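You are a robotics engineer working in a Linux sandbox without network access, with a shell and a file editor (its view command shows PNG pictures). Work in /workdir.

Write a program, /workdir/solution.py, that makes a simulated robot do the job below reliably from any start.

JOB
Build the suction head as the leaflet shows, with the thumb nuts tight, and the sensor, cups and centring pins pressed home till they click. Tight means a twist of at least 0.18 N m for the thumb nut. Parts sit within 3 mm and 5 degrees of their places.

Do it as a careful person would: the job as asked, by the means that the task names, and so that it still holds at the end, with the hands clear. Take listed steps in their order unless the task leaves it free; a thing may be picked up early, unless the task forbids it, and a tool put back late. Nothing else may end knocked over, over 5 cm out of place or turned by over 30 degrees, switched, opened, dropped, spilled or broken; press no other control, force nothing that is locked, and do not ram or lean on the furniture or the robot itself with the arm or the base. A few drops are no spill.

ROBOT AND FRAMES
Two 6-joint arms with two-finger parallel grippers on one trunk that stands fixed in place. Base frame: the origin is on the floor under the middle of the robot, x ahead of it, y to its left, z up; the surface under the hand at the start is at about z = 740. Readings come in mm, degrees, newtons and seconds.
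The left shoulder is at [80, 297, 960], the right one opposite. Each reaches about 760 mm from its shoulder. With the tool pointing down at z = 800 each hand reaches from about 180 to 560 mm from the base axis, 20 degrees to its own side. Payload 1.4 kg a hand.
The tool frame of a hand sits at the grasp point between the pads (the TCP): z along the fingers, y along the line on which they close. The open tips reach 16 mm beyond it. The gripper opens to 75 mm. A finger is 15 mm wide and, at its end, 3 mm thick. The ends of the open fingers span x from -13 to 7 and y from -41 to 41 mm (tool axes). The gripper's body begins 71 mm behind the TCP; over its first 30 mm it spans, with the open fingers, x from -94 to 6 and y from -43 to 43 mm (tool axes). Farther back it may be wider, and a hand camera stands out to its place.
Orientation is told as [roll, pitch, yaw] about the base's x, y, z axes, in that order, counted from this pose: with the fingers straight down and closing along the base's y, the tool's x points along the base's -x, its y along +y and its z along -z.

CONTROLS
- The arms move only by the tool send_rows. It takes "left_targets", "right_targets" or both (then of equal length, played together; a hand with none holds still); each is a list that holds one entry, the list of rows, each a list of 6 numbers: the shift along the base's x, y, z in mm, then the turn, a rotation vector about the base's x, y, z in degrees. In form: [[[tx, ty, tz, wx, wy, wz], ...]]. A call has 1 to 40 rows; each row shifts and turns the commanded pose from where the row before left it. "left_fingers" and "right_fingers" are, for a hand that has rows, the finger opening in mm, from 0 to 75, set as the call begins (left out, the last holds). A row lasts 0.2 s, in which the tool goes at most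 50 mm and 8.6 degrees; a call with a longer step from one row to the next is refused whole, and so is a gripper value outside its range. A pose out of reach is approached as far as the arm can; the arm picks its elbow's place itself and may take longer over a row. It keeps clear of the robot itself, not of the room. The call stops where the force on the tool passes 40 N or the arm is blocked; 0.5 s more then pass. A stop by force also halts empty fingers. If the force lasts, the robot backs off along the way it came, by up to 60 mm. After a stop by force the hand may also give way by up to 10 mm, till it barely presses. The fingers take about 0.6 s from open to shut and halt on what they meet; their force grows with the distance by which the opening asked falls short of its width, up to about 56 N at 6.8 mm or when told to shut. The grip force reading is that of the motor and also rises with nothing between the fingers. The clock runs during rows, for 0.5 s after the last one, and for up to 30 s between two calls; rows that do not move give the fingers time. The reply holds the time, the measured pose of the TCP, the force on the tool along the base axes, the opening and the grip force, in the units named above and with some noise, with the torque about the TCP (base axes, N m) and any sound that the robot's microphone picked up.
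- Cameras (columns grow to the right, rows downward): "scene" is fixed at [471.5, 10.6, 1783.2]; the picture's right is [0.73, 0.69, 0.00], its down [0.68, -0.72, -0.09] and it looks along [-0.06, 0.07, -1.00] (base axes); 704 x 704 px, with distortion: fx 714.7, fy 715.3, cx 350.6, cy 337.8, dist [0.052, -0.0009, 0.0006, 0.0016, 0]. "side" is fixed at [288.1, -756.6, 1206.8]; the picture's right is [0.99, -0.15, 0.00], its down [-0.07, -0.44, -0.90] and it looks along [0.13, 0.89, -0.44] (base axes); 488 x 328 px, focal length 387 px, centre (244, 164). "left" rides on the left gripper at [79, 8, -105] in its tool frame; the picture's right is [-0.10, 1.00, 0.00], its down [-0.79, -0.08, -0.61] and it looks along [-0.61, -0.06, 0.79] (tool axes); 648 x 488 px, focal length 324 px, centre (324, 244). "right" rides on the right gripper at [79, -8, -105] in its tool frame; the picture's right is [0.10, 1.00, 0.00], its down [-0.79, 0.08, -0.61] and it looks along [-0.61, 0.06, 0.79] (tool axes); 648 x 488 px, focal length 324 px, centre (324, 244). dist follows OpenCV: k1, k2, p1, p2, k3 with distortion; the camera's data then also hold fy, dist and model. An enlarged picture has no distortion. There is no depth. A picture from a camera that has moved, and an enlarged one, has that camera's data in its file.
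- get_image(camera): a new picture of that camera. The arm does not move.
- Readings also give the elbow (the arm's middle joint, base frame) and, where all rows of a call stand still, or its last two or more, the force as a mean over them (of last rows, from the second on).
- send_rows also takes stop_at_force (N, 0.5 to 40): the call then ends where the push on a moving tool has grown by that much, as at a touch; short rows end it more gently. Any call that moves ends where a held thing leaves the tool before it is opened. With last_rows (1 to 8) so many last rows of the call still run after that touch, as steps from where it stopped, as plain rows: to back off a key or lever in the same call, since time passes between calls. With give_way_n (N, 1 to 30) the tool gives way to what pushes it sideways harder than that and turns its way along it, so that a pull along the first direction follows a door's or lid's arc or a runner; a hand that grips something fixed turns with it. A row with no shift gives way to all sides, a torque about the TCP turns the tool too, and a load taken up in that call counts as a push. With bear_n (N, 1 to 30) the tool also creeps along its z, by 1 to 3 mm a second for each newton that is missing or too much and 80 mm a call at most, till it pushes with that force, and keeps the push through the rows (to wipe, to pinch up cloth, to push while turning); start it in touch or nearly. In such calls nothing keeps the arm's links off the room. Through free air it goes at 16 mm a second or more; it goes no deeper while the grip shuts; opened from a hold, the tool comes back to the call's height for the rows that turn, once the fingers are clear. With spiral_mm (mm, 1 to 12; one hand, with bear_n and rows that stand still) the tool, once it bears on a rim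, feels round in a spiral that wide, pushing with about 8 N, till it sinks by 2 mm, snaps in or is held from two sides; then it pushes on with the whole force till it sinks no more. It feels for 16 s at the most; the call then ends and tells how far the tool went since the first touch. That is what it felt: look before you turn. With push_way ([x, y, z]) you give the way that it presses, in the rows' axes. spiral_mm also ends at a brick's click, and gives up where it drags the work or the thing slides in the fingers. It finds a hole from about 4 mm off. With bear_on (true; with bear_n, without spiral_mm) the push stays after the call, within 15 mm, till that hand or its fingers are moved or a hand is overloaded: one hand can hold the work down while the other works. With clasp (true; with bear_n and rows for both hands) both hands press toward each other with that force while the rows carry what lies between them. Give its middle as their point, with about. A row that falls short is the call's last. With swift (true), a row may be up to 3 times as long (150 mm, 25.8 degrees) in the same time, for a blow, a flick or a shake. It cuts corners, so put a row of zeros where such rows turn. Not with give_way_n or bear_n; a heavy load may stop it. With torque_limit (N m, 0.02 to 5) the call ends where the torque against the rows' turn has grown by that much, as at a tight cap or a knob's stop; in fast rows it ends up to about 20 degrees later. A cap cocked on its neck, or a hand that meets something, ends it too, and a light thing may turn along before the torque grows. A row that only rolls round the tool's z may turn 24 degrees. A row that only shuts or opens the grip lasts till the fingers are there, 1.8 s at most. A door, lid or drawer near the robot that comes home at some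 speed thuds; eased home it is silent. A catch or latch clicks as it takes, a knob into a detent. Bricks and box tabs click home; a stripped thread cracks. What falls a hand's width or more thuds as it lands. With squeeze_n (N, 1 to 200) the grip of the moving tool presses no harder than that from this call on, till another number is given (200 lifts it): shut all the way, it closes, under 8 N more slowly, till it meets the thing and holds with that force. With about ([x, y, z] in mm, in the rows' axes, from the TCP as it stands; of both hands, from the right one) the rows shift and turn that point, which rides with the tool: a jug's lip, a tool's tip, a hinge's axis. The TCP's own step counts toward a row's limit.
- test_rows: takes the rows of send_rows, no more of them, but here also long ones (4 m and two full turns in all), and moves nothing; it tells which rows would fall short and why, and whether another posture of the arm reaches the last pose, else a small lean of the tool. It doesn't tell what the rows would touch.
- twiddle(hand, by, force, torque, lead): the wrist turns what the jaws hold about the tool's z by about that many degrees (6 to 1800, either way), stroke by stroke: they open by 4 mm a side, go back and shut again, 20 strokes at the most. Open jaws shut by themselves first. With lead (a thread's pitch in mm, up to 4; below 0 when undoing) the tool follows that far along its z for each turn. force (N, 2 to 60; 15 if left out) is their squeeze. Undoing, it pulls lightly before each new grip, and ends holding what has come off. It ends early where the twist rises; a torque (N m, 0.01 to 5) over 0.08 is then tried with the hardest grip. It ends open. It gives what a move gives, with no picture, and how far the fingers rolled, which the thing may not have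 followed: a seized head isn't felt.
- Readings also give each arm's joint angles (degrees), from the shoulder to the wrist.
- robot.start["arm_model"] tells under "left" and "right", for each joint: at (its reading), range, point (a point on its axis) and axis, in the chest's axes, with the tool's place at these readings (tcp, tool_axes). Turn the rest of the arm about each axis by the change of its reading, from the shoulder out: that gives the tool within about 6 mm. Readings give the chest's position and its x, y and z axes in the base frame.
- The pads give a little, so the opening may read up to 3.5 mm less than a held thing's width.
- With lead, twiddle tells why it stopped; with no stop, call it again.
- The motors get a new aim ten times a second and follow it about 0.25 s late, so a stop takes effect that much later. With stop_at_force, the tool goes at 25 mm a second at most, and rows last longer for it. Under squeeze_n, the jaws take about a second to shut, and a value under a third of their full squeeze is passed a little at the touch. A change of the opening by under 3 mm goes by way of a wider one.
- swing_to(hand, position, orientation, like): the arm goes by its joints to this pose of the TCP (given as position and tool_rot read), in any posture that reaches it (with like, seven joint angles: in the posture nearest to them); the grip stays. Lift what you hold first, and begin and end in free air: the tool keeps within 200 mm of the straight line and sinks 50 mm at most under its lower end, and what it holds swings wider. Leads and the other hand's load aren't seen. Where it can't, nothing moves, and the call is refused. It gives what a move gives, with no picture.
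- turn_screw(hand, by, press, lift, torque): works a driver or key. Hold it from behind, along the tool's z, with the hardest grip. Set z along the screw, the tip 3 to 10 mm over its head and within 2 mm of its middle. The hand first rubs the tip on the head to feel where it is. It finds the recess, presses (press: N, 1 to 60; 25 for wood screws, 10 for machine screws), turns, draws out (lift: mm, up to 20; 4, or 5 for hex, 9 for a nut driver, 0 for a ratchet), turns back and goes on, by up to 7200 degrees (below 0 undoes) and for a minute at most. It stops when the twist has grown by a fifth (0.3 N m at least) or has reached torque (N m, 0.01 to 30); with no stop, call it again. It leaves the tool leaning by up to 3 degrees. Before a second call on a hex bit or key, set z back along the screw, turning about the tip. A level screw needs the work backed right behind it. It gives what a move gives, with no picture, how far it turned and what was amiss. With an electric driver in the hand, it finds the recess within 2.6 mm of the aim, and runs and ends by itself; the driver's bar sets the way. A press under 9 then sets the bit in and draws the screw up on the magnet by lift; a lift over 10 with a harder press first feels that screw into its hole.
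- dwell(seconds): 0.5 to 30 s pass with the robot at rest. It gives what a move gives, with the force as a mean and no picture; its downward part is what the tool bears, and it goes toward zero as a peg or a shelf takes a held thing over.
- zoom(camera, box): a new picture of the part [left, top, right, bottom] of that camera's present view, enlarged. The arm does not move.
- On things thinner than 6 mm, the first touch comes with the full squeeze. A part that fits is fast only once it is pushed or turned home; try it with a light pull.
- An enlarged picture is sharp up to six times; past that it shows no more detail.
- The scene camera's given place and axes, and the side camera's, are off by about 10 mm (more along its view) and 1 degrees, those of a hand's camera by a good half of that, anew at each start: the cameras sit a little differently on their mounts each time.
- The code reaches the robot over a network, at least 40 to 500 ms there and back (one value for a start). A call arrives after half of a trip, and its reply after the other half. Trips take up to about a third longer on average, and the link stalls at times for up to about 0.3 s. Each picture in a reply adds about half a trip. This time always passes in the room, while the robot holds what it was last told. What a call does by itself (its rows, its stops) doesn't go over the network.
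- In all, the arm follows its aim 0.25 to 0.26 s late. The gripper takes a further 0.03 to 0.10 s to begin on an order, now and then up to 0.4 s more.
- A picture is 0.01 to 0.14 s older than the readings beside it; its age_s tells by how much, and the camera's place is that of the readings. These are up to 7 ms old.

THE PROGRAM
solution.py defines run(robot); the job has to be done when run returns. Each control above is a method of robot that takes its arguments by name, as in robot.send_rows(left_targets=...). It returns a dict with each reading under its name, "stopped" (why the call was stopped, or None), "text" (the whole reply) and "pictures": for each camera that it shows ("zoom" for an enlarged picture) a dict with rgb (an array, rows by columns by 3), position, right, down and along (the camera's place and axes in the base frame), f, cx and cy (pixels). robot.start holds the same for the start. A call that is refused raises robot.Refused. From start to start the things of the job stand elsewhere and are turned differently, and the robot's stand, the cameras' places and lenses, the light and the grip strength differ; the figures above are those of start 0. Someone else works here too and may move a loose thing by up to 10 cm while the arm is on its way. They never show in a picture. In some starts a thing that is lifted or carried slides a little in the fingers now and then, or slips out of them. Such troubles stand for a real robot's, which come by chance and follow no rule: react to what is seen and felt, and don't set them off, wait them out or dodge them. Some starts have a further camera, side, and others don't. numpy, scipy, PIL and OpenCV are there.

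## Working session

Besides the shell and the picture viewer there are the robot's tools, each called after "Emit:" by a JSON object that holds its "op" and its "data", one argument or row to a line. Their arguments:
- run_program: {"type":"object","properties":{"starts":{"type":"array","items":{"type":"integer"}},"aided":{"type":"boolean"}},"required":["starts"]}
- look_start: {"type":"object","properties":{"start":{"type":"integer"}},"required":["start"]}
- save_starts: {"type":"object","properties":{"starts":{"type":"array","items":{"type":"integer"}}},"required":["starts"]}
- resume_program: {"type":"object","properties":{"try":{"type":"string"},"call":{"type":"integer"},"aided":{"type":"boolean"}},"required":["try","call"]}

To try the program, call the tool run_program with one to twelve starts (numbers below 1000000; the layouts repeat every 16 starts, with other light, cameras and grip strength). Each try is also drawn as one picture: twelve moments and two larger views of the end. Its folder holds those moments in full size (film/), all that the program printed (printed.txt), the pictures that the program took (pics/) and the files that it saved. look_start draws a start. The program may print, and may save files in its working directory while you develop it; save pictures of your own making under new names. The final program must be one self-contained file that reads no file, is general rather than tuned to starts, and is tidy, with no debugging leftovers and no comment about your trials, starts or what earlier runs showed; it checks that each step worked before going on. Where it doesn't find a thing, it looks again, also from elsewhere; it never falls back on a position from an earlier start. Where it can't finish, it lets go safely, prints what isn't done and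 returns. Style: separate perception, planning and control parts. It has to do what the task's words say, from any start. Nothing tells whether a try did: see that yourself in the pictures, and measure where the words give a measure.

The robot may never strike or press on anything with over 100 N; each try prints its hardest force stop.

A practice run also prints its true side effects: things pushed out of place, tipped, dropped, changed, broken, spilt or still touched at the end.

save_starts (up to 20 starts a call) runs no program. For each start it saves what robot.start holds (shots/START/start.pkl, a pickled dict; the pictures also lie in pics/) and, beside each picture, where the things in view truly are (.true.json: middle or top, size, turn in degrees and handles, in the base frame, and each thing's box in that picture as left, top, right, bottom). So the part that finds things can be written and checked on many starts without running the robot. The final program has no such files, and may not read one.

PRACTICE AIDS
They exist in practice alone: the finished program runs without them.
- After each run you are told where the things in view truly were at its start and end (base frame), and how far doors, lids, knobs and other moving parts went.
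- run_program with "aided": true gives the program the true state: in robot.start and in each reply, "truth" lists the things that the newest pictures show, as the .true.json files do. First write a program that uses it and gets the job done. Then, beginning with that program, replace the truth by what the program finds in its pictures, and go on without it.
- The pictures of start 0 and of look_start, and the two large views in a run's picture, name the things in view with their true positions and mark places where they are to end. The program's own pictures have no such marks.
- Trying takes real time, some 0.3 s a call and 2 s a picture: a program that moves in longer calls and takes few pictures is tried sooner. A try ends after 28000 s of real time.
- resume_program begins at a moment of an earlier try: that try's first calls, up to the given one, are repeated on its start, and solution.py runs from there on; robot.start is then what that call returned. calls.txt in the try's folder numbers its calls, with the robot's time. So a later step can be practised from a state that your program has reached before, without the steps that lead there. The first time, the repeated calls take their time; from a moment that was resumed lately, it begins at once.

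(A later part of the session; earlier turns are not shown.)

```bash
cd /workdir && cat src/k_plan.py 
```

```text
# ======================================================================================
# Planning: the seats and the grips
# ======================================================================================

class Seat:
    """The place of one part on the frame or on a rail.

    mouth is the height at which the part's underside meets its mate, and points are where on that
    underside it does so. A part with a snap is pressed till it clicks.
    """

    def __init__(self, kind, base, place, mouth, points=((0, 0, 0),), snap=False):
        self.kind, self.base, self.snap, self.part, self.done = kind, base, snap, None, False
        self.local, self.depth, self.points = pose(place), mouth - place[2], np.array(points, float)


def leaflet_steps(frame):
    """The seats in the leaflet's order; those of one step may be filled in any order."""
    rail_foot = PLATE_TOP + 45
    rails = [Seat(RAIL, frame, (0, 55 * s, rail_foot), STUD_TOP, [(-100, 0, 0), (100, 0, 0)]) for s in SIDES]
    yield [Seat(BLOCK, frame, (*BLOCK_PLACE, PLATE_TOP), DOWEL_TOP, [(-19, 0, 0), (19, 0, 0)]),
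           Seat(SENSOR, frame, (*COLLAR, PLATE_TOP), SOCKET_TOP, snap=True)]
    yield [Seat(SLEEVE, frame, (*place, PLATE_TOP), STUD_TOP) for place in STUDS]
    yield rails
    yield [Seat(NUT, frame, (*place, rail_foot + BAR_TOP), STUD_TOP) for place in STUDS]
    yield [Seat(CUP, rail.part, (x, 0, BARB_FOOT), BARB_TOP, snap=True) for rail in rails for x in BARBS]
    yield [Seat(PIN, frame, (*place, PLATE_TOP), SOCKET_TOP, snap=True) for place in BUSHINGS]


def alike(kind, T, near):
    """Of the poses in which a part looks as at T, the one that is turned least from another pose."""
    axes = [0, 2] if kind.period else [2]
    T = max(T @ kind.turns(360), key=lambda each: (each[:3, axes] * near[:3, axes]).sum())
    return T if kind.period else pose(T[:3, 3], turn_between(near[:3, 2], T[:3, 2]) @ near[:3, :3])


def leaning(yaw, lean):
    """The tool's rotation when it faces that way and its fingers lean forward by so much."""
    return turn(yaw * Z) @ turn(-lean * Y) @ TOOL_DOWN


def slanted(degrees):
    """The turn of a tool about the middle of its pads that lifts one finger."""
    return nudged(np.eye(4), np.r_[0, 0, 0, degrees * X], 9 * Z)


def pinches(width, section, heights, leans=range(-180, 180, 15), yaw=0, depths=(6, 12), cost=0.0):
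    """Grips across an upright section (low, high) of a part: the tool's pose, the width and the cost."""
    line = np.outer(np.arange(*section, 0.5), Z)
    for height, lean, depth in itertools.product(heights, leans, depths):
        tool = pose(height * Z, leaning(yaw, lean)) @ pose((1, 0, -depth))
        x, _, z = apply(inverse(tool), line).T
        touch = 0.5 * ((z > -10) & (z < FINGERTIP) & (x < 6.3) & (x > -6.1 - 0.85 * (FINGERTIP - z))).sum()
        if touch > 6:
            yield tool, width, cost + 0.05 * max(0, 14 - touch) + 0.02 * (depth - 6) + (wrap(lean, 180) / 120) ** 2


def hexagon_pinches(leans):
    """Grips on the flats of a rail's hexagons, with the lowest corner of the pads at their foot."""
    for x, yaw, lean in itertools.product(BARBS, (30, 90, 150), leans):
        R = leaning(yaw, lean)
        corner = np.array([6.3 * np.sign(lean), 0, FINGERTIP])
        aside = 2 * np.sign(lean) * unit(R[:, 0] * (1, 1, 0))
        yield (pose((BAR_TOP + 1) * Z + x * X + aside - R @ corner, R), 13.0,
               (lean / 120) ** 2 + 0.3 * (yaw != 90) + 1.5 * (x != 0))


class Grips:
    """Ways to hold a kind: the tool's poses in its frame, the widths, and what speaks against each.

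    slants are the angles by which the fingers may come down askew, to set the part straight as they shut.
    """

    def __init__(self, kind, *lists, slants=(0, 12)):
        self.kind, self.slants = kind, slants
        self.tools, self.widths, self.costs = (np.array(each) for each in zip(*itertools.chain(*lists)))

    def clear_of_palm(self):
        skin = self.kind.shape.skin(10.0)
        clear = [HAND_BODY.distance(apply(inverse(tool), skin)).min() > 6 for tool in self.tools]
        self.tools, self.widths, self.costs = self.tools[clear], self.widths[clear], self.costs[clear]
        return self


HAND_BODY = Shape(*PALM.pieces, *CAMERA.pieces, *WRIST.pieces)
GRIPS = {grips.kind: grips.clear_of_palm() for grips in (
    Grips(SENSOR, pinches(12, (2, 80), (15, 42, 66))),
    Grips(PIN, pinches(15, (21, 95), (32, 58, 84))),
    Grips(SLEEVE, pinches(18, (1, 44), (22, 35), range(-90, 91, 15)), slants=(0, 12, 24)),
    Grips(NUT, pinches(25, (4.7, 16.7), (11, 14), depths=(9, 13))),
    Grips(CUP, pinches(24, (12, 28), (17, 22), depths=(8, 13)), slants=(0, 12, 24)),
    Grips(BLOCK, pinches(36, (0, 30), (15, 22), depths=(6,)),
          pinches(56, (0, 30), (15, 22), yaw=90, depths=(6,), cost=0.3)),
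    Grips(RAIL, hexagon_pinches((-30, -15, 0, 8, 15, 22, 30, 36, 42, 48)),
          pinches(28, (0, 16), (10,), range(-30, 46, 15), depths=(10,), cost=0.3)))}
FINGER_POINTS = [Shape(*finger.pieces[:2]).skin(6.0) for finger in FINGERS]
BODY_POINTS = np.vstack([WRIST.skin(30.0)] + [shape.skin(16.0) for shape in (
    PALM, CAMERA, *[Shape(finger.pieces[2]) for finger in FINGERS])])


def hand_points(opening):
    """Points on the fingers and on the rest of a hand, in its tool frame."""
    fingers = np.vstack([points + side * opening / 2 * Y for points, side in zip(FINGER_POINTS, SIDES)])
    knuckles = [(x, side * (opening / 2 + 24), z) for side in SIDES
                for x, z in ((7, -46), (-15, -46), (-40, -46), (-64, -46), (-80, -50), (-95, -54))]
    return fingers, np.vstack([BODY_POINTS, knuckles])


def other_hand(hand):
    return HANDS[1 - HANDS.index(hand)]


# ======================================================================================
# Planning: poses of the tools, and the ways between them
# ======================================================================================

PARKED, ASIDE = np.array([[-75.0, 0, 105, 70, 90, 0], [-12, 14, 102, 54, 90, 0]])


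class Option:
    """For each grip, the best pose of one tool at some place, its cost and the fingers' opening there."""

    def __init__(self, tools, costs, openings):
        best = np.arange(len(costs)), costs.argmin(1)
        self.tools, self.costs, self.openings = tools[best], costs[best], openings[best]


class Planner:
    """Weighs poses of the tools and finds clear ways between them."""

    WIDE_GAP, NARROW_GAP, CLEARANCE = 7.0, 3.5, 14.0

    def __init__(self, world):
        self.world, self.calibration = world, world.calibration
        self.failures = []

    def avoid(self, hand, tool):
        """Notes that something went wrong with the tool at this pose."""
        self.failures.append((hand, tool))

    def strain(self, hand, tools):
        """How awkward these poses are for the arm; infinite where it can't take them."""
        q = self.calibration.joints(hand, tools)
        slack = self.calibration.links[hand].slack(q)
        strain = (0.6 * ((15 - slack).clip(0) / 12) ** 2 + ((62 - q[..., 2]).clip(0) / 20) ** 2
                  + ((np.abs(q[..., 4] - 90) - 30).clip(0) / 50) ** 2 + 0.2 * (q[..., 5] / 118) ** 2)
        for other, tool in self.failures:
            apart = np.linalg.norm(tools[..., :3, 3] - tool[:3, 3], axis=-1) / 30
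            askew = np.linalg.norm(tools[..., :3, :3] - tool[:3, :3], axis=(-1, -2)) / 0.6
            strain += (other == hand) * 1.2 * np.exp(-apart ** 2 - askew ** 2)
        return np.where(slack > 2.5, strain, np.inf)

    @staticmethod
    def crowding(terrain, tools, widths):
        """How near a hand at these poses comes to other things, and the best opening for each."""
        costs, openings = np.full(len(tools), np.inf), np.minimum(widths + 2 * Planner.WIDE_GAP, WIDE_OPEN)
        for width, (gap, extra) in itertools.product(np.unique(widths),
                                                     ((Planner.WIDE_GAP, 0), (Planner.NARROW_GAP, 0.4))):
            these = np.flatnonzero((widths == width) & (costs > extra))
            if len(these):
                fingers, body = (terrain.gaps(tools[these], points) for points in hand_points(width + 2 * gap))
                cost = (extra + 0.5 * (1.5 - fingers[0]).clip(0) + 0.2 * (1.5 - fingers[1]).clip(0, 10)
                        + 0.05 * (1.5 - fingers[2]).clip(0, 10) + 0.015 * (1.5 - fingers[3]).clip(0, 10)
                        + 0.3 * (6 - body[2]).clip(0, 12) + 0.04 * (12 - body[3]).clip(0, 15)
                        + 0.01 * (16 - body[4]).clip(0, 20))
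                better = (fingers[0] > -2) & (body[1] > 1) & (cost < costs[these])
                costs[these[better]], openings[these[better]] = cost[better], width + 2 * gap
        return costs, openings

    def weigh(self, hand, tools, widths, terrain, rise=0.0):
        """The costs and openings of tool poses, given by grip, from which the tool must rise so far."""
        costs, openings = np.full(tools.shape[:2], np.inf), widths[:, None] + np.zeros(tools.shape[:2])
        fair = (tools[..., 2, 2] < -0.2) & (np.abs(tools[..., 2, 1]) < 0.55)
        costs[fair] = self.strain(hand, tools[fair]) + 2 * tools[fair][:, 2, 1] ** 2
        if rise:
            costs[fair] = np.maximum(costs[fair], self.strain(hand, pose(rise * Z) @ tools[fair]))
        fair = np.isfinite(costs)
        crowding, openings[fair] = self.crowding(terrain, tools[fair], openings[fair])
        costs[fair] += crowding
        return costs, openings

    def at_spot(self, hand, spot, grips, terrain):
        """How a hand can hold a part that stands at this pose."""
        tools = spot @ grips.kind.turns(15) @ grips.tools[:, None]
        return Option(tools, *self.weigh(hand, tools, grips.widths, terrain))

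    def at_part(self, hand, part, terrain, slant=0, hand_at=None):
        """How a hand can take a part. hand_at is a hand and a tool pose to keep near to, if any."""
        T, grips = self.world.pose(part), GRIPS[part.kind]
        if not part.kind.period:
            T = T @ pose(R=turn(heading(T[2, :2]) * Z))
        socketed = part.kind in HOLDERS and T[2, 2] > 0.9
        tools = T @ part.kind.turns(15) @ grips.tools[:, None] @ slanted(slant)
        costs, openings = self.weigh(hand, tools, grips.widths + abs(slant) // 6, terrain, 25.0 * socketed)
        costs += abs(slant) * (1 if socketed else 0.04)
        if hand_at:
            askew = np.linalg.norm(tools[..., :3, :3] - hand_at[1][:3, :3], axis=(-1, -2))
            costs += 0.4 * askew.clip(0, 1.5) if hand == hand_at[0] else 1.0
        return Option(tools, costs, openings)

    def at_seat(self, hand, seat, grips, terrain, step=15):
        """How a hand can set a part on a seat. With a nut it must have room to turn clockwise."""
        tools = self.world.pose(seat.base) @ seat.local @ seat.kind.turns(step) @ grips.tools[:, None]
        costs, openings = self.weigh(hand, tools, grips.widths, terrain, seat.depth + 15)
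        if seat.kind is NUT:
            ahead = np.array([np.roll(costs, k, 1) for k in range(180 // step)])
            costs = np.maximum(ahead[:1 + 60 // step].max(0), 0.6 * ahead.clip(0, 3).mean(0))
        return Option(tools, costs, openings)

    def room_to_turn(self, hand, axis, nut):
        """How far a hand that holds a nut can turn clockwise about an upright axis."""
        angles = np.arange(0, 211, 5)
        tools = np.array([nudged(self.world.carrier_pose(hand), np.r_[0, 0, 0, -degrees * Z], axis) for degrees in angles])
        costs = self.weigh(hand, tools[None], np.array([25.0]), Terrain(self.world, [nut]), 15)[0][0]
        return angles[max(np.argmin(np.r_[costs < max(3, costs[0] + 1), False]) - 1, 0)]

    def stroke(self, hand, nut, drop):
        """The best way to turn a nut that is to go so much lower: the tool's first pose and the angle."""
        step, grips = 10, Grips(NUT, pinches(25, (4.7, 16.7), (11.5,), range(-10, 61, 10), depths=(9,)))
        T = pose(self.world.pose(nut)[:3, 3])
        tools, terrain = T @ NUT.turns(step) @ grips.tools[:, None], Terrain(self.world, [nut])
        costs = np.maximum(*[self.weigh(hand, pose(-down * Z) @ tools, grips.widths, terrain)[0] for down in (0, drop)])
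        worst = np.maximum.accumulate([np.roll(costs, k, 1) for k in range(220 // step)])
        merit = np.log(np.arange(len(worst)) + 1e-3)[:, None, None] - 0.4 * (worst + grips.costs[:, None])
        steps, grip, first = np.unravel_index(merit.argmax(), merit.shape)
        return (tools[grip, first], steps * step) if np.isfinite(merit.max()) and steps > 2 else (None, 0)

    def viewpoint(self, hand, point, height, askew=0.0):
        """A tool pose about so high over a point from which the camera sees it; None if there is none.

        The tool is turned from the arm's line by about askew.
        """
        facing = heading(point - self.calibration.links[hand].shoulder)
        yaws, leans = np.mgrid[-105:106:15, -15:61:15].reshape(2, -1)
        tools = np.array([pose(point, leaning(facing + yaw, lean))
                          @ pose((0.1 * height, 0, -height / math.cos(math.radians(lean))))
                          for yaw, lean in zip(yaws, leans)])
        costs = self.weigh(hand, tools[None], np.array([WIDE_OPEN - 14]), Terrain(self.world))[0][0]
        costs += ((yaws - askew) / 50) ** 2 + (leans / 60) ** 2
        return tools[costs.argmin()] if np.isfinite(costs.min()) else None

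    def above(self, hand, q, height):
        """The joints with the tool so much higher. If it can't rise straight, the whole arm swings up."""
        links, tool = self.calibration.links[hand], self.calibration.tool(hand, q)
        for part in (1, 0.75, 0.5, 0.25, 0):
            raised = self.calibration.joints(hand, shifted(tool, part * height * Z)) if part else q.copy()
            if not part or (links.slack(raised) > 2 and raised[2] > min(40, q[2] - 3)):
                raised[1] -= math.degrees((1 - part) * height / np.linalg.norm((tool[:3, 3] - links.shoulder)[:2]))
                return raised

    def path(self, hand, start, goal, opening):
        """Joint sets that lead up from start, over all things, and down to goal."""
        terrain, load = Terrain(self.world), self.world.load(hand)
        points = np.vstack([*hand_points(opening)] + ([apply(load.local, load.kind.shape.skin(8.0))] if load else []))

        def clearest(ways):
            gaps = []
            for way in ways:
                gaps.append(terrain.gaps(self.calibration.tool(hand, np.atleast_2d(way)), points)[-1].min())
                if gaps[-1] > self.CLEARANCE:
                    return way
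            return ways[int(np.argmax(np.array(gaps) - 0.5 * np.arange(len(gaps))))]

        first, last = (clearest([self.above(hand, q, height) for height in (0, 15, 30, 50, 75, 100, 130)])
                       for q in (start, goal))
        share = np.linspace(0, 1, int(np.abs(last - first).max() / 1.5) + 6)[:, None]
        arch = np.sqrt(np.sin(math.pi * share).clip(0)) * np.eye(6)[1]
        cruise = clearest([first + share * (last - first) - lift * arch for lift in (0, 2, 4, 7, 11, 16, 22)])
        return np.vstack([self.line(hand, start, first), cruise[1:], self.line(hand, last, goal)])

    def line(self, hand, start, goal):
        """Joint sets of a straight move of the tool, as far as the arm can make one."""
        A, B = self.calibration.tool(hand, np.array([start, goal]))
        step = step_between(A, B)
        count = int(max(np.linalg.norm(step[:3]) / 5, np.linalg.norm(step[3:]) / 2)) + 1
        way = self.calibration.joints(hand, np.array([nudged(A, step * (k + 1) / count) for k in range(count)]))
        return way if self.calibration.links[hand].slack(way).min() > 0 else np.linspace(start, goal, count + 1)[1:]
```

```bash
cd /workdir && cat src/m_control.py src/n_skills.py src/o_nuts.py
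```

```text
# ======================================================================================
# Control: moving one arm
# ======================================================================================

STILL = [0.0] * 6
FULL_SQUEEZE = 200


class Trouble(Exception):
    """A step did not work. The job takes stock and tries again."""


class Blocked(Trouble):
    """The arm was stopped by what it met."""


class Lost(Trouble):
    """A part has left the fingers."""


class Arm:
    """Drives one arm by its joints.

    Friction keeps each joint short of its aim by a lag, so the aim is led ahead by that much.
    Where a joint then stops is partly chance, and once at rest it takes a larger lead to break it
    loose. The joints are springs, so the arm pushes by aiming beyond what it touches.
    """

    LAG = np.array([0.23, 0.7, 0.48, 0.42, 0.32, 0.37])
    SCATTER = np.array([0.09, 0.15, 0.25, 0.28, 0.13, 0.13])
    BREAKAWAY = np.array([0.5, 1.2, 1.1, 1.2, 0.7, 0.7])
    STIFFNESS = np.array([80.0, 80, 80, 10, 10, 10])

    def __init__(self, planner, hand):
        self.planner, self.world, self.body, self.hand = planner, planner.world, planner.world.body, hand
        self.calibration, self.links = self.world.calibration, self.world.calibration.links[hand]
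        self.eye = Eye(self.world, hand)
        self.aim, self.leads = self.q, np.array([-self.LAG, self.LAG])
        self.held_width, self.sounds = None, ""

    @property
    def q(self):
        return self.body.joints(self.hand)

    @property
    def tool(self):
        return self.world.carrier_pose(self.hand)

    @property
    def opening(self):
        return self.body.opening(self.hand)

    def joints(self, tools):
        """The joints for a pose or an array of poses."""
        q = self.calibration.joints(self.hand, tools)
        if self.links.slack(q).min() < 0:
            self.planner.avoid(self.hand, tools.reshape(-1, 4, 4)[self.links.slack(q).argmin()])
            raise Trouble("a pose is out of reach")
        return q

    def act(self, control, **arguments):
        """Makes a call that may move this arm."""
        before = self.q
        reply = self.body.call(control, **arguments)
        self.calibration.arm_moved(self.hand, np.abs(self.q - before).max())
        self.sounds += str(reply.get("heard") or "")
        return reply

    def send(self, rows, opening=None, **options):
        options[self.hand + "_targets"] = [[[float(v) for v in row] for row in rows]]
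        if opening is not None:
            options[self.hand + "_fingers"] = float(np.clip(opening, 0, WIDE_OPEN))
        stopped = self.act("send_rows", **options)["stopped"]
        if self.held_width and self.opening < self.held_width - 4:
            self.held_width = None
            self.relax()
            raise Lost("the part has left the fingers")
        if stopped:
            self.relax()
            raise Blocked(stopped)

    def grip(self, squeeze=FULL_SQUEEZE):
        """Shuts the fingers. Gives their opening."""
        self.send([STILL], 0, squeeze_n=squeeze)
        return self.opening

    def release(self, opening):
        self.held_width = None
        self.send([STILL], opening)

    def rows_to(self, aims, pace):
        """Rows that lead the aim through these joint sets, at most `pace` mm a row."""
        marks = np.vstack([self.aim, aims])
        T = self.links.pose(marks)
        steps = np.array([step_between(a, b) for a, b in zip(T, T[1:])])
        lengths = np.maximum(np.linalg.norm(steps[:, :3], axis=1) / pace,
                             np.linalg.norm(steps[:, 3:], axis=1) / (pace / 5.5))
        along = np.r_[0, np.cumsum(lengths + 1e-9)]
        count = int(along[-1]) + 1
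        weights = np.r_[0.5, np.ones(count - 1), 0.5, 0.2] if count > 1 else np.array([0.7, 0.3])
        at = np.r_[0, np.cumsum(weights)] / weights.sum() * along[-1]
        T = self.links.pose(np.array([np.interp(at, along, column) for column in marks.T]).T)
        return [step_between(a, b) for a, b in zip(T, T[1:])]

    def play(self, rows, aim, free, opening=None, **options):
        """Sends rows that end at this aim. Tells whether they ran; in free air they have to."""
        try:
            for first in range(0, len(rows), 40):
                self.send(rows[first:first + 40], opening, **options)
        except Blocked:
            if free:
                raise
            return False
        self.aim = aim
        return True

    def follow(self, path, pace=44.0, opening=None, free=True, **options):
        """Moves through joint sets that lie close together. In free air, it checks that it arrives."""
        lead, last, aims = self.aim - self.neutral(self.q), self.q, []
        for q, neutral in zip(path, self.neutral(path)):
            lead = np.clip(lead + 8 * (q - last), *self.leads)
            aims.append(neutral + lead)
            last = q
        ran = self.play(self.rows_to(np.array(aims), pace) + [STILL], aims[-1], free, opening, **options)
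        print('   go', ((self.q - last) * 100).round(), (lead * 100).round(), step_between(self.links.pose(last), self.links.pose(self.q))[:3])  # DEV
        if free and np.abs(self.q - last).max() > 3:
            self.planner.avoid(self.hand, self.calibration.tool(self.hand, last))
            self.relax()
            raise Blocked("the arm fell short")
        if free:
            led = np.array([lead <= self.leads[0], lead >= self.leads[1]])
            self.leads = np.clip(self.leads + 0.12 * led * np.clip(last - self.q, -0.5, 0.5),
                                 [-1.7 * self.LAG, 0.4 * self.LAG], [-0.4 * self.LAG, 1.7 * self.LAG])
        return ran

    def travel(self, q, opening=None):
        """Goes to a joint set over all things."""
        width = self.opening if opening is None else max(opening, self.opening)
        self.follow(self.planner.path(self.hand, self.q, q, width), opening=opening)

    def move(self, q, pace=20.0, **options):
        """Goes straight to a joint set."""
        return self.follow(self.planner.line(self.hand, self.q, q), pace, **options)

    def rise(self, height, pace=20.0):
        self.move(self.planner.above(self.hand, self.q, height), pace)

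    def set_aim(self, *aims):
        """Gives the joints these aims one after the other, with a row each if they are near."""
        marks = [self.aim]
        for aim in aims:
            marks += list(np.linspace(marks[-1], aim, int(np.abs(aim - marks[-1]).max() / 2.5) + 2)[1:])
        T = self.links.pose(np.array(marks))
        return self.play([step_between(a, b) for a, b in zip(T, T[1:])] + [STILL], aims[-1], free=False)

    def relax(self):
        """Sets the aim to where the arm is, so that it no longer pushes."""
        self.aim = self.q
        self.act("swing_to", hand=self.hand, position=self.body.readings[self.hand + "_position"],
                 orientation=self.body.readings[self.hand + "_tool_rot"])

    def levers(self, point, q=None):
        """How far a point of the tool moves, and the tool turns, for a degree of each joint."""
        q = self.q if q is None else q
        tools = self.calibration.tool(self.hand, q[..., None, :] + np.vstack([np.zeros(6), np.eye(6) / 100]))
        places = tools[..., :3, :3] @ point + tools[..., :3, 3]
        spins = tools[..., 1:, :3, :3] @ tools[..., :1, :3, :3].swapaxes(-1, -2)
        steps = [places[..., 1:, :] - places[..., :1, :], np.degrees(spins[..., (2, 0, 1), (1, 2, 0)])]
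        return 100 * np.concatenate(steps, -1).swapaxes(-1, -2)

    def spring(self, point, force, torque=(0, 0, 0), q=None):
        """By how much the joints give way to a force at a point of the tool, and a torque."""
        work = np.r_[np.array(force) / 1000, np.radians(torque)] @ self.levers(point, q)
        return np.degrees(np.degrees(work) / self.STIFFNESS)

    def neutral(self, q):
        """The aim with which the arm just bears its load at these joints."""
        load = self.world.load(self.hand)
        if load is None:
            return q
        return q + self.spring(apply(load.local, load.kind.shape.middle), load.kind.weight * Z, q=q)

    def bearing(self, point, force, torque=(0, 0, 0), q=None):
        """The aim with which a point of the tool bears on something like this."""
        lead = self.spring(point, force, torque)
        return self.neutral(self.q if q is None else q) + lead + np.clip(2 * lead, *self.leads)

    def ease(self):
        """Stops pushing."""
        self.set_aim(self.neutral(self.q))

    def trim(self, points, goals, way, tolerance, tries):
        """Puts points of the tool on parallel lines. Gives how far off they stay.

        Each try moves those joints with which it is likely to end nearest, after a run-up.
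        """
        across, bias = np.linalg.svd(way[None])[2][1:], np.zeros(6)
        for attempt in range(tries + 1):
            q, miss = self.q, ((goals - apply(self.tool, points)) @ across.T).ravel()
            worst = np.linalg.norm(miss.reshape(-1, 2), axis=1).max()
            if worst < tolerance * (1 + 0.15 * attempt) or attempt == tries:
                return worst
            levers, plans = np.vstack([across @ self.levers(point)[:3] for point in points]), []
            for base, *wrist in list(itertools.product((0, 1), repeat=4))[1:]:
                used = levers * (base, 0, 0, *wrist)
                need = np.linalg.solve(used.T @ used + 0.04 * np.eye(6), used.T @ miss)
                plans.append((np.sum((miss - used @ need) ** 2) + 0.6 * np.sum((used * self.SCATTER) ** 2)
                              + 0.04 * need @ need, need.clip(-3, 3)))
            need = min(plans, key=lambda plan: plan[0])[1]
            side = np.sign(need)
            rest = self.neutral(q) + np.abs(side) * bias
            back = rest - side * (self.BREAKAWAY + 0.25) * (np.abs(need) + self.LAG < self.BREAKAWAY + 0.15)
            aim = rest + need + side * self.LAG
            self.set_aim(back, back, aim, aim)
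            bias += 0.55 * np.abs(side) * np.clip(q + need - self.q, -0.7, 0.7)
            print('   trim', miss.round(2), (need * 100).round(), ((self.q - q) * 100).round())  # DEV

    def dip(self, point, depth):
        """Lowers a point of the tool by the shoulder alone, or raises it; no other joint slips then."""
        degrees = depth / -self.levers(point)[2, 1]
        lead, rest = self.leads[int(degrees > 0), 1], self.neutral(self.q)
        self.set_aim(*[rest + np.eye(6)[1] * (lead + share * degrees) for share in (0, 0.5, 0.85, 1)])
# ======================================================================================
# Control: setting a held part on its seat
# ======================================================================================

class Astray(Trouble):
    """Something is not where it was seen."""


class Fitting:
    """The work of one arm at one seat, with the part in its fingers."""

    HOVER, GAP = 14.0, 5.0
    SLIP = spread_of([2.0, 0.5, 2.0], [2, 6, 2])
    CREEP = spread_of([0.15, 0.1, 0.15], 0.3)

    def __init__(self, arm, seat, part):
        self.arm, self.world, self.seat, self.part = arm, arm.world, seat, part

    def home(self):
        """The pose that the part is to have."""
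        return alike(self.part.kind, self.world.pose(self.seat.base) @ self.seat.local, self.world.pose(self.part))

    def joints_at(self, height):
        """The joints with which the part is so high over its seat."""
        return self.arm.joints(shifted(self.home(), height * Z) @ inverse(self.part.local))

    def points(self):
        """The points of the part that meet its mate, in its own frame."""
        flipped = self.part.kind.reversible and self.world.pose(self.part)[2, 2] < 0
        return self.seat.points + flipped * self.part.kind.height * Z

    def tip(self):
        """The middle of those points, in the tool frame."""
        return apply(self.part.local, self.points().mean(0))

    def misses(self):
        """How far each of these points is from its place."""
        return apply(self.world.pose(self.part), self.points()) - apply(self.home(), self.points())

    def height(self):
        return self.misses()[:, 2].max()

    def look(self, slack):
        """Finds the mate and the held part in one picture."""
        eye, world, base = self.arm.eye, self.world, self.seat.base
        eye.look(apply(self.arm.tool, self.tip()) + 6 * Z, 32 + np.ptp(self.points()) / 2)
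        if not eye.learn_from_frame():
            raise Astray("the frame is not where it was")
        if base is not world.frame and not eye.sight(base, spread_of([0.4, 0.4, 0.1], 0.1)):
            raise Astray("the %s is not where it was" % base.kind.name)
        pivots = [nudged(self.part.local, np.r_[0, 0, 0, degrees * Y], 6 * Z) for degrees in range(-48, 49, 8)]
        seen = eye.sight(self.part, slack) or eye.sight(self.part, 9 * self.SLIP, pivots)
        overlay(eye, [self.part, world.frame, base], 'seat')  # DEV
        if not seen:
            raise Trouble("the %s does not show in the fingers" % self.part.kind.name)
        print('  misses', self.misses().round(2).tolist(), 'tilt', round(angle(self.world.pose(self.part)[:3, 2], self.home()[:3, 2]), 1))  # DEV

    def approach(self, tool):
        """Brings the part over its seat. Tells whether it still sits in the fingers as it did."""
        self.arm.travel(self.arm.joints(shifted(tool, (self.seat.depth + self.HOVER) * Z)))
        before = self.part.local
        self.look(self.SLIP)
        slip = step_between(before, self.part.local, 6 * Z)
        return np.linalg.norm(slip[:3]) < 6 and angle(before[:3, 2], self.part.local[:3, 2]) < 7

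    def aim_at_mouth(self, offset):
        """Aims the part at the mouth of its mate from just above, and dips it in."""
        arm, mouth = self.arm, self.seat.depth
        clear = self.misses()[:, 2].min() - mouth
        if not self.GAP - 2 < clear < self.GAP + 4:
            arm.dip(self.tip(), clear - self.GAP - 0.5)
        goals = apply(self.home(), self.points()) + (mouth - 0.3) * Z + offset * (1, 1, 0)
        off = arm.trim(apply(self.part.local, self.points()), goals, unit(arm.levers(self.tip())[:3, 1]), 0.55, 6)
        arm.dip(self.tip(), self.height() - mouth + 2.5)
        print('  dipped', round(off, 2), (self.misses() - mouth * Z).round(2).tolist())  # DEV

    def on_mate(self):
        """Looks whether the part is past the mouth of its mate, though it may have slid in the fingers."""
        self.world.calibration.frame_disturbed(0.4, 0.2)
        self.look(self.SLIP / 4)
        return self.height() < self.seat.depth - 3.5 and np.abs(self.misses()[:, :2]).max() < 2.5

    def takes(self):
        """Pushes the part on from the mouth. Tells whether it goes."""
        mouth = self.seat.depth
        self.arm.move(self.joints_at(mouth - 7), 5, free=False)
        print('  pushed', (self.misses() - mouth * Z).round(2).tolist())  # DEV
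        if self.height() > mouth - 4:
            self.wiggle(1.5, 1.0)
            print('  wiggled', (self.misses() - mouth * Z).round(2).tolist())  # DEV
        elif len(self.seat.points) == 1:
            return True
        if self.on_mate():
            return True
        if abs(self.height() - mouth) < 3.5:
            self.world.touches(self.part, self.points()[self.misses()[:, 2].argmax()], self.home()[2, 3] + mouth - 0.5)
        return False

    def enter(self):
        """Gets the part's underside past the mouth of its mate. If it misses, it aims a little aside."""
        arm, hover = self.arm, self.seat.depth + self.GAP + 2
        offsets = [0 * Z] * 2 + [0.9 * turn(yaw * Z) @ arm.tool[:3, 1] for yaw in (90, 270, 0, 180)]
        for offset in offsets:
            arm.move(self.joints_at(hover), 8)
            self.look(self.CREEP)
            self.aim_at_mouth(offset)
            if self.takes():
                return
            arm.ease()
            arm.rise(max(hover - self.misses()[:, 2].min(), 2), 8)
        arm.planner.avoid(arm.hand, arm.tool)
        raise Trouble("the %s does not go onto its seat" % self.part.kind.name)

    def wiggle(self, force, sideways):
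        """Bears on the part while pushing it to and fro in several directions."""
        arm, twist = self.arm, 0.1 * sideways * np.ptp(self.points()) / 200
        pushes = [(side * sideways * turn(yaw * Z) @ X - force * Z, side * sense * twist * Z)
                  for yaw, sense in ((0, 1), (90, -1), (45, -1), (135, 1)) for side in (1, 1, -1, -1)]
        arm.set_aim(*[arm.bearing(self.tip(), *push) for push in pushes], arm.bearing(self.tip(), -force * Z))

    def slide_home(self):
        """Lowers the part along its mate as far as it goes easily, in short steps while it may catch."""
        catches = 0
        while self.height() > 1.0 and catches < (1 if self.seat.snap else 5) and not self.clicked():
            before = self.height()
            goal = max(before - (8 if before > self.seat.depth - 22 or catches else 45), -2.5)
            self.arm.move(self.joints_at(goal), 12, free=False)
            print('  slid', self.misses().round(1).tolist(), self.arm.sounds)  # DEV
            if self.height() > max(1.0, before - 0.45 * (before - goal)):
                catches += 1
                if not self.seat.snap:
                    self.wiggle(0.6 + 0.4 * catches, 1.0 + 0.3 * catches)
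                    print('  wiggled', self.misses().round(1).tolist())  # DEV
                    if catches in (2, 4) and not self.on_mate() and self.height() > 1.0:
                        self.arm.ease()
                        self.arm.rise(self.seat.depth + self.GAP - self.misses()[:, 2].min(), 10)
                        raise Trouble("the %s sits askew" % self.part.kind.name)

    def clicked(self):
        return "snap" in self.arm.sounds or "click" in self.arm.sounds

    def press(self):
        """Presses the part down till it clicks."""
        for force in (6, 11, 17, 24):
            if not self.clicked():
                self.arm.set_aim(self.arm.bearing(self.tip(), -force * Z, q=self.joints_at(max(self.height() - 5, 0))))
                print('  pressed', force, self.misses().round(1).tolist(), self.arm.body.readings[self.arm.hand + '_wrist_force'], self.arm.sounds)  # DEV

    def push_home(self):
        self.slide_home()
        if self.seat.snap:
            self.press()

    def let_go(self, opening):
        """Leaves the part where it is."""
        self.arm.set_aim(self.arm.q)
        self.world.hand_over(self.part, "frame")
        self.arm.release(opening)
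        self.world.calibration.frame_disturbed(1.0, 0.5)


def inspect(arm, seat, part):
    """Looks for a part on its seat from where the arm is. Gives how high it sits; None if it isn't there."""
    world, kind = arm.world, seat.kind
    home = alike(kind, seat.base.local @ seat.local, part.local)
    height = float(np.clip(part.local[2, 3] - home[2, 3], 0, seat.depth))
    arm.eye.look(apply(world.pose(world.frame) @ home, kind.shape.middle) + height * Z, kind.shape.radius + 15)
    if not arm.eye.learn_from_frame([part]):
        raise Astray("the frame is not where it was")
    part.local, part.doubt = shifted(home, height * Z), spread_of([0.5, 0.5, 1.5 + height / 2], [1.5, 1.5, 0.5])
    seen = arm.eye.sight(part, 0 * part.doubt, [shifted(home, up * Z) for up in np.arange(0, seat.depth, 4)])
    overlay(arm.eye, [part, world.frame], 'done')  # DEV
    heights = apply(part.local, kind.shape.middle + seat.points) - apply(home, kind.shape.middle + seat.points)
    print('  inspect', seen, heights.round(2).tolist(), 'tilt', round(angle(part.local[:3, 2], home[:3, 2]), 1))  # DEV
    return heights[:, 2].max() if seen else None
# ======================================================================================
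# Control: the thumb nuts
# ======================================================================================

PITCH = 1.25


def swivel(arm, axis, degrees, rise, press=0.0, pace=44.0, **options):
    """Turns the tool clockwise about an upright axis while it rises so far. Tells whether the rows ran."""
    step = np.r_[rise * Z, -degrees * Z]
    tools = np.array([nudged(arm.tool, share * step, axis) for share in np.linspace(0, 1, int(abs(degrees) / 3) + 2)])
    return arm.follow(arm.joints(pose(-press * Z) @ tools[1:]), pace, **options)


class Threading(Fitting):
    """Starts a held nut on its stud."""

    def takes(self):
        """Turns the nut on the tip of the stud, and tries it with a light pull."""
        arm, axis = self.arm, self.home()[:3, 3]
        arm.move(self.joints_at(self.seat.depth - 6), 5, free=False)
        print('  pushed', (self.misses() - self.seat.depth * Z).round(2).tolist(), arm.sounds)  # DEV
        degrees = arm.planner.room_to_turn(arm.hand, axis, self.part)
        swivel(arm, axis, degrees, 0, 3.0, 30, free=False)
        print('  turned', degrees, (self.misses() - self.seat.depth * Z).round(2).tolist(), arm.sounds)  # DEV
        low = self.height()
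        arm.move(self.joints_at(low + 7), 5, free=False)
        print('  pulled', round(self.height() - low, 2), arm.sounds, arm.body.readings[arm.hand + '_wrist_force'])  # DEV
        if self.height() < low + 3.5:
            return True
        arm.rise(4, 8)
        swivel(arm, axis, -degrees, 0)
        return False

    def push_home(self):
        """The rest of the way is not pushed but turned."""
```

```bash
cd /workdir && cat src/p_job.py dev/harness.py dev/f1.py dev/f3.py dev/f4.py
```

```text
# ======================================================================================
# The job
# ======================================================================================

class Job:
    """Fills the seats one after the other, and takes stock anew after any trouble."""

    LOOK_HEIGHT, PATIENCE = 55.0, 40

    def __init__(self, robot):
        self.robot, self.world = robot, World(Body(robot))
        self.planner, self.survey = Planner(self.world), Survey(self.world)
        self.arms = {hand: Arm(self.planner, hand) for hand in HANDS}
        self.calibrated, self.stale, self.route, self.troubles = set(), True, None, 0

    # ---- Getting ready ----

    def park(self, arm):
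        """Takes an arm out of the way; a loaded one stays over the table."""
        q = ASIDE if self.world.load(arm.hand) else PARKED
        if np.abs(arm.q - q).max() > 4:
            if self.world.ground is None:
                arm.follow(np.linspace(arm.q, q, 40)[1:])
            else:
                arm.travel(q)

    def use(self, hand):
        """Gives an arm, with the other one out of its way."""
        self.park(self.arms[other_hand(hand)])
        return self.arms[hand]

    def take_stock(self):
        """Surveys the table with the arms out of the way."""
        for arm in self.arms.values():
            self.park(arm)
        if not self.survey.update(self.survey.take_pictures()):
            raise Astray("the frame does not show")
        self.stale = False
        print('SURVEY', len(self.world.things), self.world.calibration.frame()[:3, 3])  # DEV

    def calibrate(self, arm):
        """Looks at the frame from three sides."""
        seen = 0
        for askew, height in ((0, 190), (-55, 175), (55, 175), (25, 230), (-25, 230)):
            tool = self.planner.viewpoint(arm.hand, self.world.pose(self.world.frame)[:3, 3], height,
                                          askew * arm.links.mirror)
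            if tool is not None and seen < 3:
                arm.travel(arm.joints(tool), WIDE_OPEN)
                arm.eye.look()
                if not seen:
                    arm.eye.learn_mount()
                seen += arm.eye.learn_from_frame()
                overlay(arm.eye, [self.world.frame], 'cal')  # DEV
        if seen < 2:
            raise Astray("the %s camera does not find the frame" % arm.hand)
        self.calibrated.add(arm.hand)

    def get_ready(self):
        if self.stale:
            self.take_stock()
        for hand in HANDS:
            if hand not in self.calibrated:
                self.calibrate(self.use(hand))

    # ---- The legs of a route ----

    def take(self, leg):
        """Looks at a loose part from near by, picks it up and lifts it."""
        part, seat = self.route.part, self.route.seat
        for _ in range(4):
            arm, planned = self.use(leg.hand), leg
            arm.travel(self.planner.above(arm.hand, arm.joints(leg.tool), self.LOOK_HEIGHT), leg.opening)
            arm.eye.look(apply(part.local, part.kind.shape.middle), part.kind.shape.radius + 16)
            found = arm.eye.find(part)
            overlay(arm.eye, [part], 'find')  # DEV
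            if not found:
                self.planner.avoid(arm.hand, leg.tool)
                raise Astray("the %s is not where it was" % part.kind.name)
            leg = Route(self.planner, part, seat).first_leg((leg.hand, leg.tool))
            if not leg.hand:
                raise Trouble("there is no way to take the %s" % part.kind.name)
            change = step_between(planned.tool, leg.tool)
            print('  take', leg.hand, round(leg.cost, 1), change, 'slant', leg.slant, 'open', leg.opening)  # DEV
            if leg.hand == planned.hand and np.linalg.norm(change[3:]) < 35 and np.linalg.norm(change[:3]) < 30:
                break
        else:
            raise Astray("the %s does not show clearly" % part.kind.name)
        if np.linalg.norm(change) > 8:
            arm.move(self.planner.above(arm.hand, arm.joints(leg.tool), self.LOOK_HEIGHT), 30, opening=leg.opening)
        self.close_on(arm, part, leg)
        arm.rise(30, 12 if part.kind in HOLDERS else 20)

    def close_on(self, arm, part, leg):
        """Brings the open fingers round a part and shuts them."""
        arm.move(arm.joints(leg.tool), 15, opening=leg.opening)
        if abs(arm.tool[2, 3] - leg.tool[2, 3]) > 2:
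            arm.dip(9 * Z, arm.tool[2, 3] - leg.tool[2, 3])
        arm.trim(9 * Z[None], apply(leg.tool, [9 * Z]), leg.tool[:3, 2], 2.2, 1)
        reached = inverse(arm.tool)
        width = arm.grip()
        print('  grip', width, step_between(leg.tool, inverse(reached)), step_between(inverse(reached), arm.tool))  # DEV
        if not leg.width - 4 < width < leg.width + 3:
            self.planner.avoid(arm.hand, leg.tool)
            arm.release(leg.opening)
            raise Astray("the fingers did not get the %s" % part.kind.name)
        meant = reached @ leg.tool @ slanted(-leg.slant)
        between = apply(meant, 9 * Z)
        squared = np.r_[-between[1] * Y, turn_vector(turn_between(meant[:3, 1], Y))]
        part.local, part.carrier = nudged(reached @ self.world.pose(part), squared, between), arm.hand
        part.doubt = spread_of([1.0, 0.4, 1.0], [1, 3, 1]) * (1 + abs(leg.slant) / 6)
        arm.held_width = width

    def set_down(self, arm, leg):
        part = self.route.part
        arm.travel(self.planner.above(arm.hand, arm.joints(leg.tool), 25))
        arm.move(arm.joints(shifted(leg.tool, -2.5 * Z)), 8, free=False)
        arm.set_aim(arm.q)
        self.world.hand_over(part, "table")
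        arm.release(leg.opening)
        arm.rise(40)

    def hand_over(self, giver, leg):
        """Holds the part out, and takes it with the other hand."""
        part, then = self.route.part, leg.then
        taker, take = self.arms[then.hand], inverse(part.local) @ then.tool
        giver.travel(giver.joints(leg.tool))
        for back in (70, 35):
            q = taker.joints(self.world.pose(part) @ take @ pose(-back * Z))
            taker.travel(q, then.opening) if back > 50 else taker.move(q)
            taker.eye.look(apply(self.world.pose(part), part.kind.shape.middle), part.kind.shape.radius + 20)
            seen = taker.eye.sight(part, spread_of(back / 15, 2))
            overlay(taker.eye, [part], 'hand')  # DEV
            if not seen:
                raise Trouble("the %s does not show in the other hand" % part.kind.name)
        then.tool = self.world.pose(part) @ take
        self.close_on(taker, part, then)
        giver.release(leg.opening)
        giver.move(giver.joints(giver.tool @ pose(-50 * Z)))
        self.park(giver)

    def seat(self, arm, leg):
        """Sets the held part on its seat and sees that it is there."""
        part, seat = self.route.part, self.route.seat
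        fitting = (Threading if part.kind is NUT else Fitting)(arm, seat, part)
        if not fitting.approach(leg.tool):
            return
        arm.sounds = ""
        fitting.enter()
        fitting.push_home()
        fitting.let_go(leg.opening)
        seat.part = part
        arm.rise(35)
        height = inspect(arm, seat, part)
        say('SEATED', part.kind.name, height if height is None else round(height, 1), arm.sounds, arm.body.readings['time_s'])  # DEV
        seat.done = True

    def advance(self, seats):
        """Does the next leg for the part in hand, or else takes up a part for one of these seats."""
        if self.route is None or self.route.part.carrier not in HANDS:
            self.route, leg = next_route(self.planner, seats)
            if self.route is None:
                raise Astray("no part can be taken")
            print('ROUTE', self.route.part.kind.name, self.route.part.local[:3, 3], self.route.seat.local[:3, 3], leg.hand, round(leg.cost, 1), self.world.body.readings['time_s'])  # DEV
            self.take(leg)
            return
        part, arm = self.route.part, self.use(self.route.part.carrier)
        leg = Route(self.planner, part, self.route.seat).next_leg(arm.hand, arm.held_width + 1.5)
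        print(' LEG', leg.action, round(leg.cost, 1), self.world.body.readings['time_s'])  # DEV
        if not leg.action:
            raise Trouble("there is no way on for the %s" % part.kind.name)
        {"seat": self.seat, "set down": self.set_down, "hand over": self.hand_over}[leg.action](arm, leg)


# ---------------- development harness ----------------
import pickle, time, os, sys, traceback
np.set_printoptions(suppress=True,linewidth=200,precision=1)
class Logged:
    def __init__(s,robot,n=0,verbose=1):
        s.robot=robot; s.start=robot.start; s.Refused=robot.Refused; s.log=[]; s.n=n; s.verbose=verbose
    def __getattr__(s,name):
        if name.startswith('__') or name=='robot': raise AttributeError(name)
        def call(**kw):
            try: r=getattr(s.robot,name)(**kw)
            except s.Refused as e: print('REFUSED',name,e); raise
            s.n+=1
            s.log.append(dict(name=name,kw=kw,n=s.n,r={k:v for k,v in r.items() if k not in('pictures','text')},pics={c:{k:v for k,v in p.items() if k!='rgb'} for c,p in r['pictures'].items()}))
            extra=[l for l in r['text'].split('\n') if not l.startswith(('left_','right_','time_s','chest','truth')) and 'joints allow' not in l] if not r['pictures'] else []
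            if extra and s.verbose: print('  #%d %s t=%s'%(s.n,name,r.get('time_s')),' | '.join(extra)[:400])
            return r
        return call
    def save(s): pickle.dump(s.log,open('log.pkl','wb'))
def overlay(eye,things,name):
    v=eye.views[-1]; im=v.rgb[:,:,::-1].copy(); B=inverse(eye.camera()); R=eye.world.body.robot
    for t in set(things):
        for u in visible_edges(v,t.kind.shape,B@eye.world.pose(t),eye.world.screens(eye.camera(),[t]),7)[1].round().astype(int): im[u[1]:u[1]+2,u[0]:u[0]+2]=(0,255,255) if t is things[0] else (255,0,255)
    cv2.imwrite('o%04d%s.jpg'%(R.n,name),im,[1,85]); print('  pic',R.n,name)
    R.log[-1]['note']=dict(tag=name,hand=eye.hand,camera=eye.camera(),things=[(t.kind.name,eye.world.pose(t),t.carrier) for t in eye.world.things],which=eye.world.things.index(things[0]),hands=[(eye.world.carrier_pose(h),eye.world.body.opening(h)) for h in HANDS])
import builtins
_log=open('log.txt','w') if 'runs' in os.getcwd() else sys.stdout
def print(*a,**k): builtins.print(*a,**k,file=_log,flush=True)
def say(*a): builtins.print(*a); print(*a)
def guarded(f,R):
    try: f()
    except Exception as e: print(traceback.format_exc()); say('EXC',repr(e)[:150])
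    finally: R.save(); say('cpu %.0f calls %d'%(time.process_time(),R.n))
Survey.next={}
KINDS={k.name:k for k in (FRAME,SENSOR_TRAY,PIN_TRAY,SENSOR,BLOCK,SLEEVE,RAIL,NUT,CUP,PIN)}
def checkpoint(J,seats):
    W=J.world; c=W.calibration; ix=lambda t: W.things.index(t) if t in W.things else None
    d=dict(n=J.robot.n,x=c.x,P=c.P,first=c.frame_at_first,things=[(t.kind.name,t.local,t.doubt,t.carrier) for t in W.things],ground=None if W.ground is None else np.float32(W.ground),top=W.table_top,camera=J.survey.camera,
      arms={h:(a.aim,a.leads,a.held_width) for h,a in J.arms.items()},cal=J.calibrated,stale=J.stale,fail=J.planner.failures,seats=[(ix(s.part),s.done) for s in seats],
      route=J.route and J.route.part.carrier in HANDS and (ix(J.route.part),seats.index(J.route.seat)),scene={k:(np.zeros_like(v) if k=='rgb' else v) for k,v in J.robot.start['pictures']['scene'].items()})
    import gzip; pickle.dump(d,gzip.open('ck%04d.pkl'%J.robot.n,'wb',1)); print('CK',J.robot.n)
def restore(J,f):
    import gzip; d=pickle.load(gzip.open(f)); W=J.world; c=W.calibration; J.robot.n=d['n']
    c.x,c.P,c.frame_at_first=d['x'],d['P'],d['first']; W.things=[W.frame]+[Thing(KINDS[k],l,o,ca) for k,l,o,ca in d['things'][1:]]
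    W.ground,W.table_top,J.survey.camera,J.calibrated,J.stale,J.planner.failures=np.float64(d['ground']),d['top'],d['camera'],d['cal'],d['stale'],d['fail']
    for h,a in J.arms.items(): a.aim,a.leads,a.held_width=d['arms'][h]
    J.robot.start=dict(J.robot.start,pictures=dict(scene=d['scene'])); seats=[]
    for step in leaflet_steps(W.frame):
        for s,(k,done) in zip(step,d['seats'][len(seats):]): s.part,s.done=None if k is None else W.things[k],done
        seats+=step
        if d['route'] and J.route is None and d['route'][1]<len(seats): J.route=Route(J.planner,W.things[d['route'][0]],seats[d['route'][1]])
        yield step
def run(robot):
    R=Logged(robot); J=Job(R); all_seats=[]
    def job():
        for a in J.arms.values(): a.relax()
        for k,seats in enumerate(leaflet_steps(J.world.frame)):
            all_seats.extend(seats)
            if k==3: checkpoint(J,all_seats); continue
            while not all(x.done for x in seats):
                J.get_ready(); checkpoint(J,all_seats); J.advance([x for x in seats if not x.done])
    guarded(job,R)
def run(robot):
    s=int(os.getcwd().split('start')[-1].split('_')[0]); R=Logged(robot); J=Job(R); W=J.world
    def job():
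        for k,seats in enumerate(restore(J,'/workdir/runs/016_start19/ck0240.pkl')):
            if k==3: break
        while not any(x.done for x in seats): J.advance(seats)
        seat=[x for x in seats if x.done][0]; nut=seat.part; a=J.arms[J.route and min(HANDS,key=lambda h:np.linalg.norm(J.arms[h].tool[:3,3]-W.pose(nut)[:3,3]))]
        h=nut.local[2,3]-seat.local[2,3]; first,deg=J.planner.stroke(a.hand,nut,h); say('stroke',a.hand,deg,angle(first[:3,2],-Z),h)
        grip=inverse(pose(W.pose(nut)[:3,3]))@first; total=0
        a.travel(J.planner.above(a.hand,a.joints(first),25),39); a.move(a.joints(first),12)
        for n in range(26):
            w=a.grip(15); c=apply(a.tool,apply(inverse(a.tool),W.pose(nut)[:3,3]+11*Z)*(1,0,1)); t0=a.tool
            ran=swivel(a,c,deg,-PITCH*deg/360,free=False,torque_limit=0.15); r=W.body.readings; done=-turn_vector(a.tool@inverse(t0)@pose(R=turn(deg*Z)))[2]+deg; total+=done
            say(n,'w',w,ran,'%.0f'%done,'lag',((a.aim-a.q)*100).round(),r[a.hand+'_ft_torque'],r[a.hand+'_wrist_force'],a.sounds)
            a.ease(); a.release(39); nut.local=shifted(nut.local,-PITCH*done/360*Z)
            if n%2==0 or not ran:
                W.calibration.frame_disturbed(1,.5); a.eye.look(W.pose(nut)[:3,3]+8*Z,30); a.eye.learn_from_frame([nut]); a.eye.sight(nut,spread_of([.1,.1,1],.3)); overlay(a.eye,[nut,W.frame],'nut')
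                say('   total %.0f h %.2f'%(total,nut.local[2,3]-seat.local[2,3]),W.calibration.x[6:9],r['time_s'])
            if not ran and nut.local[2,3]-seat.local[2,3]<1: break
            goal=pose(W.pose(nut)[:3,3])@grip; end=nudged(goal,np.r_[0,0,0,-done*Z],W.pose(nut)[:3,3])
            a.follow(a.joints(np.array([nudged(goal,np.r_[0,0,0,-d*Z],W.pose(nut)[:3,3]) for d in np.linspace(done,0,60)[1:]])))
            checkpoint(J,[x for x in seats]) if 0 else None
    guarded(job,R)
def run(robot):
    R=Logged(robot); J=Job(R); W=J.world
    def job():
        for k,seats in enumerate(restore(J,'/workdir/runs/016_start19/ck0240.pkl')):
            if k==3: break
        R.n=389; a=J.arms['left']; a.relax()
        seat=min(seats,key=lambda s:np.linalg.norm(apply(W.pose(W.frame),s.local[:3,3])-a.tool[:3,3]))
        nut=min((t for t in W.things if t.kind is NUT),key=lambda t:np.linalg.norm(t.local[:2,3]-(426,227))); nut.local,nut.carrier=seat.local,'frame'
        def look():
            W.calibration.frame_disturbed(2,1); a.eye.look(W.pose(nut)[:3,3]+8*Z,30); a.eye.learn_from_frame(); return W.calibration.x[6:9].round(2).tolist()
        look(); swivel(a,W.pose(nut)[:3,3],-60,0)
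        for sq,tqs in ((200,(.15,.15,.25,.25,.35,.35,.35,.35)),(8,(.2,.3,.4,.5)),(15,(.3,.4,.5)),(200,(.45,.45,.45,.6,.6,.6,.8,.8,.8,1,1,1,1.3,1.3))):
            w=a.grip(sq); t0=a.tool; c=apply(inverse(a.tool),W.pose(nut)[:3,3]+11*Z)*(1,0,1); say('squeeze',sq,w,W.body.readings['left_grip_force'],look())
            for k,tq in enumerate(tqs):
                ran=a.set_aim(a.bearing(c,(0,0,0),-tq*Z)); r=W.body.readings
                say(' ',tq,'turned %.2f'%-turn_vector(a.tool@inverse(t0))[2],'lag',((a.aim-a.q)*10).round(),r['left_ft_torque'],r['left_wrist_force'],a.sounds,look() if sq==200 and tqs[(k+1)%len(tqs)]!=tq else '')
            a.ease(); a.release(39)
    guarded(job,R)
```

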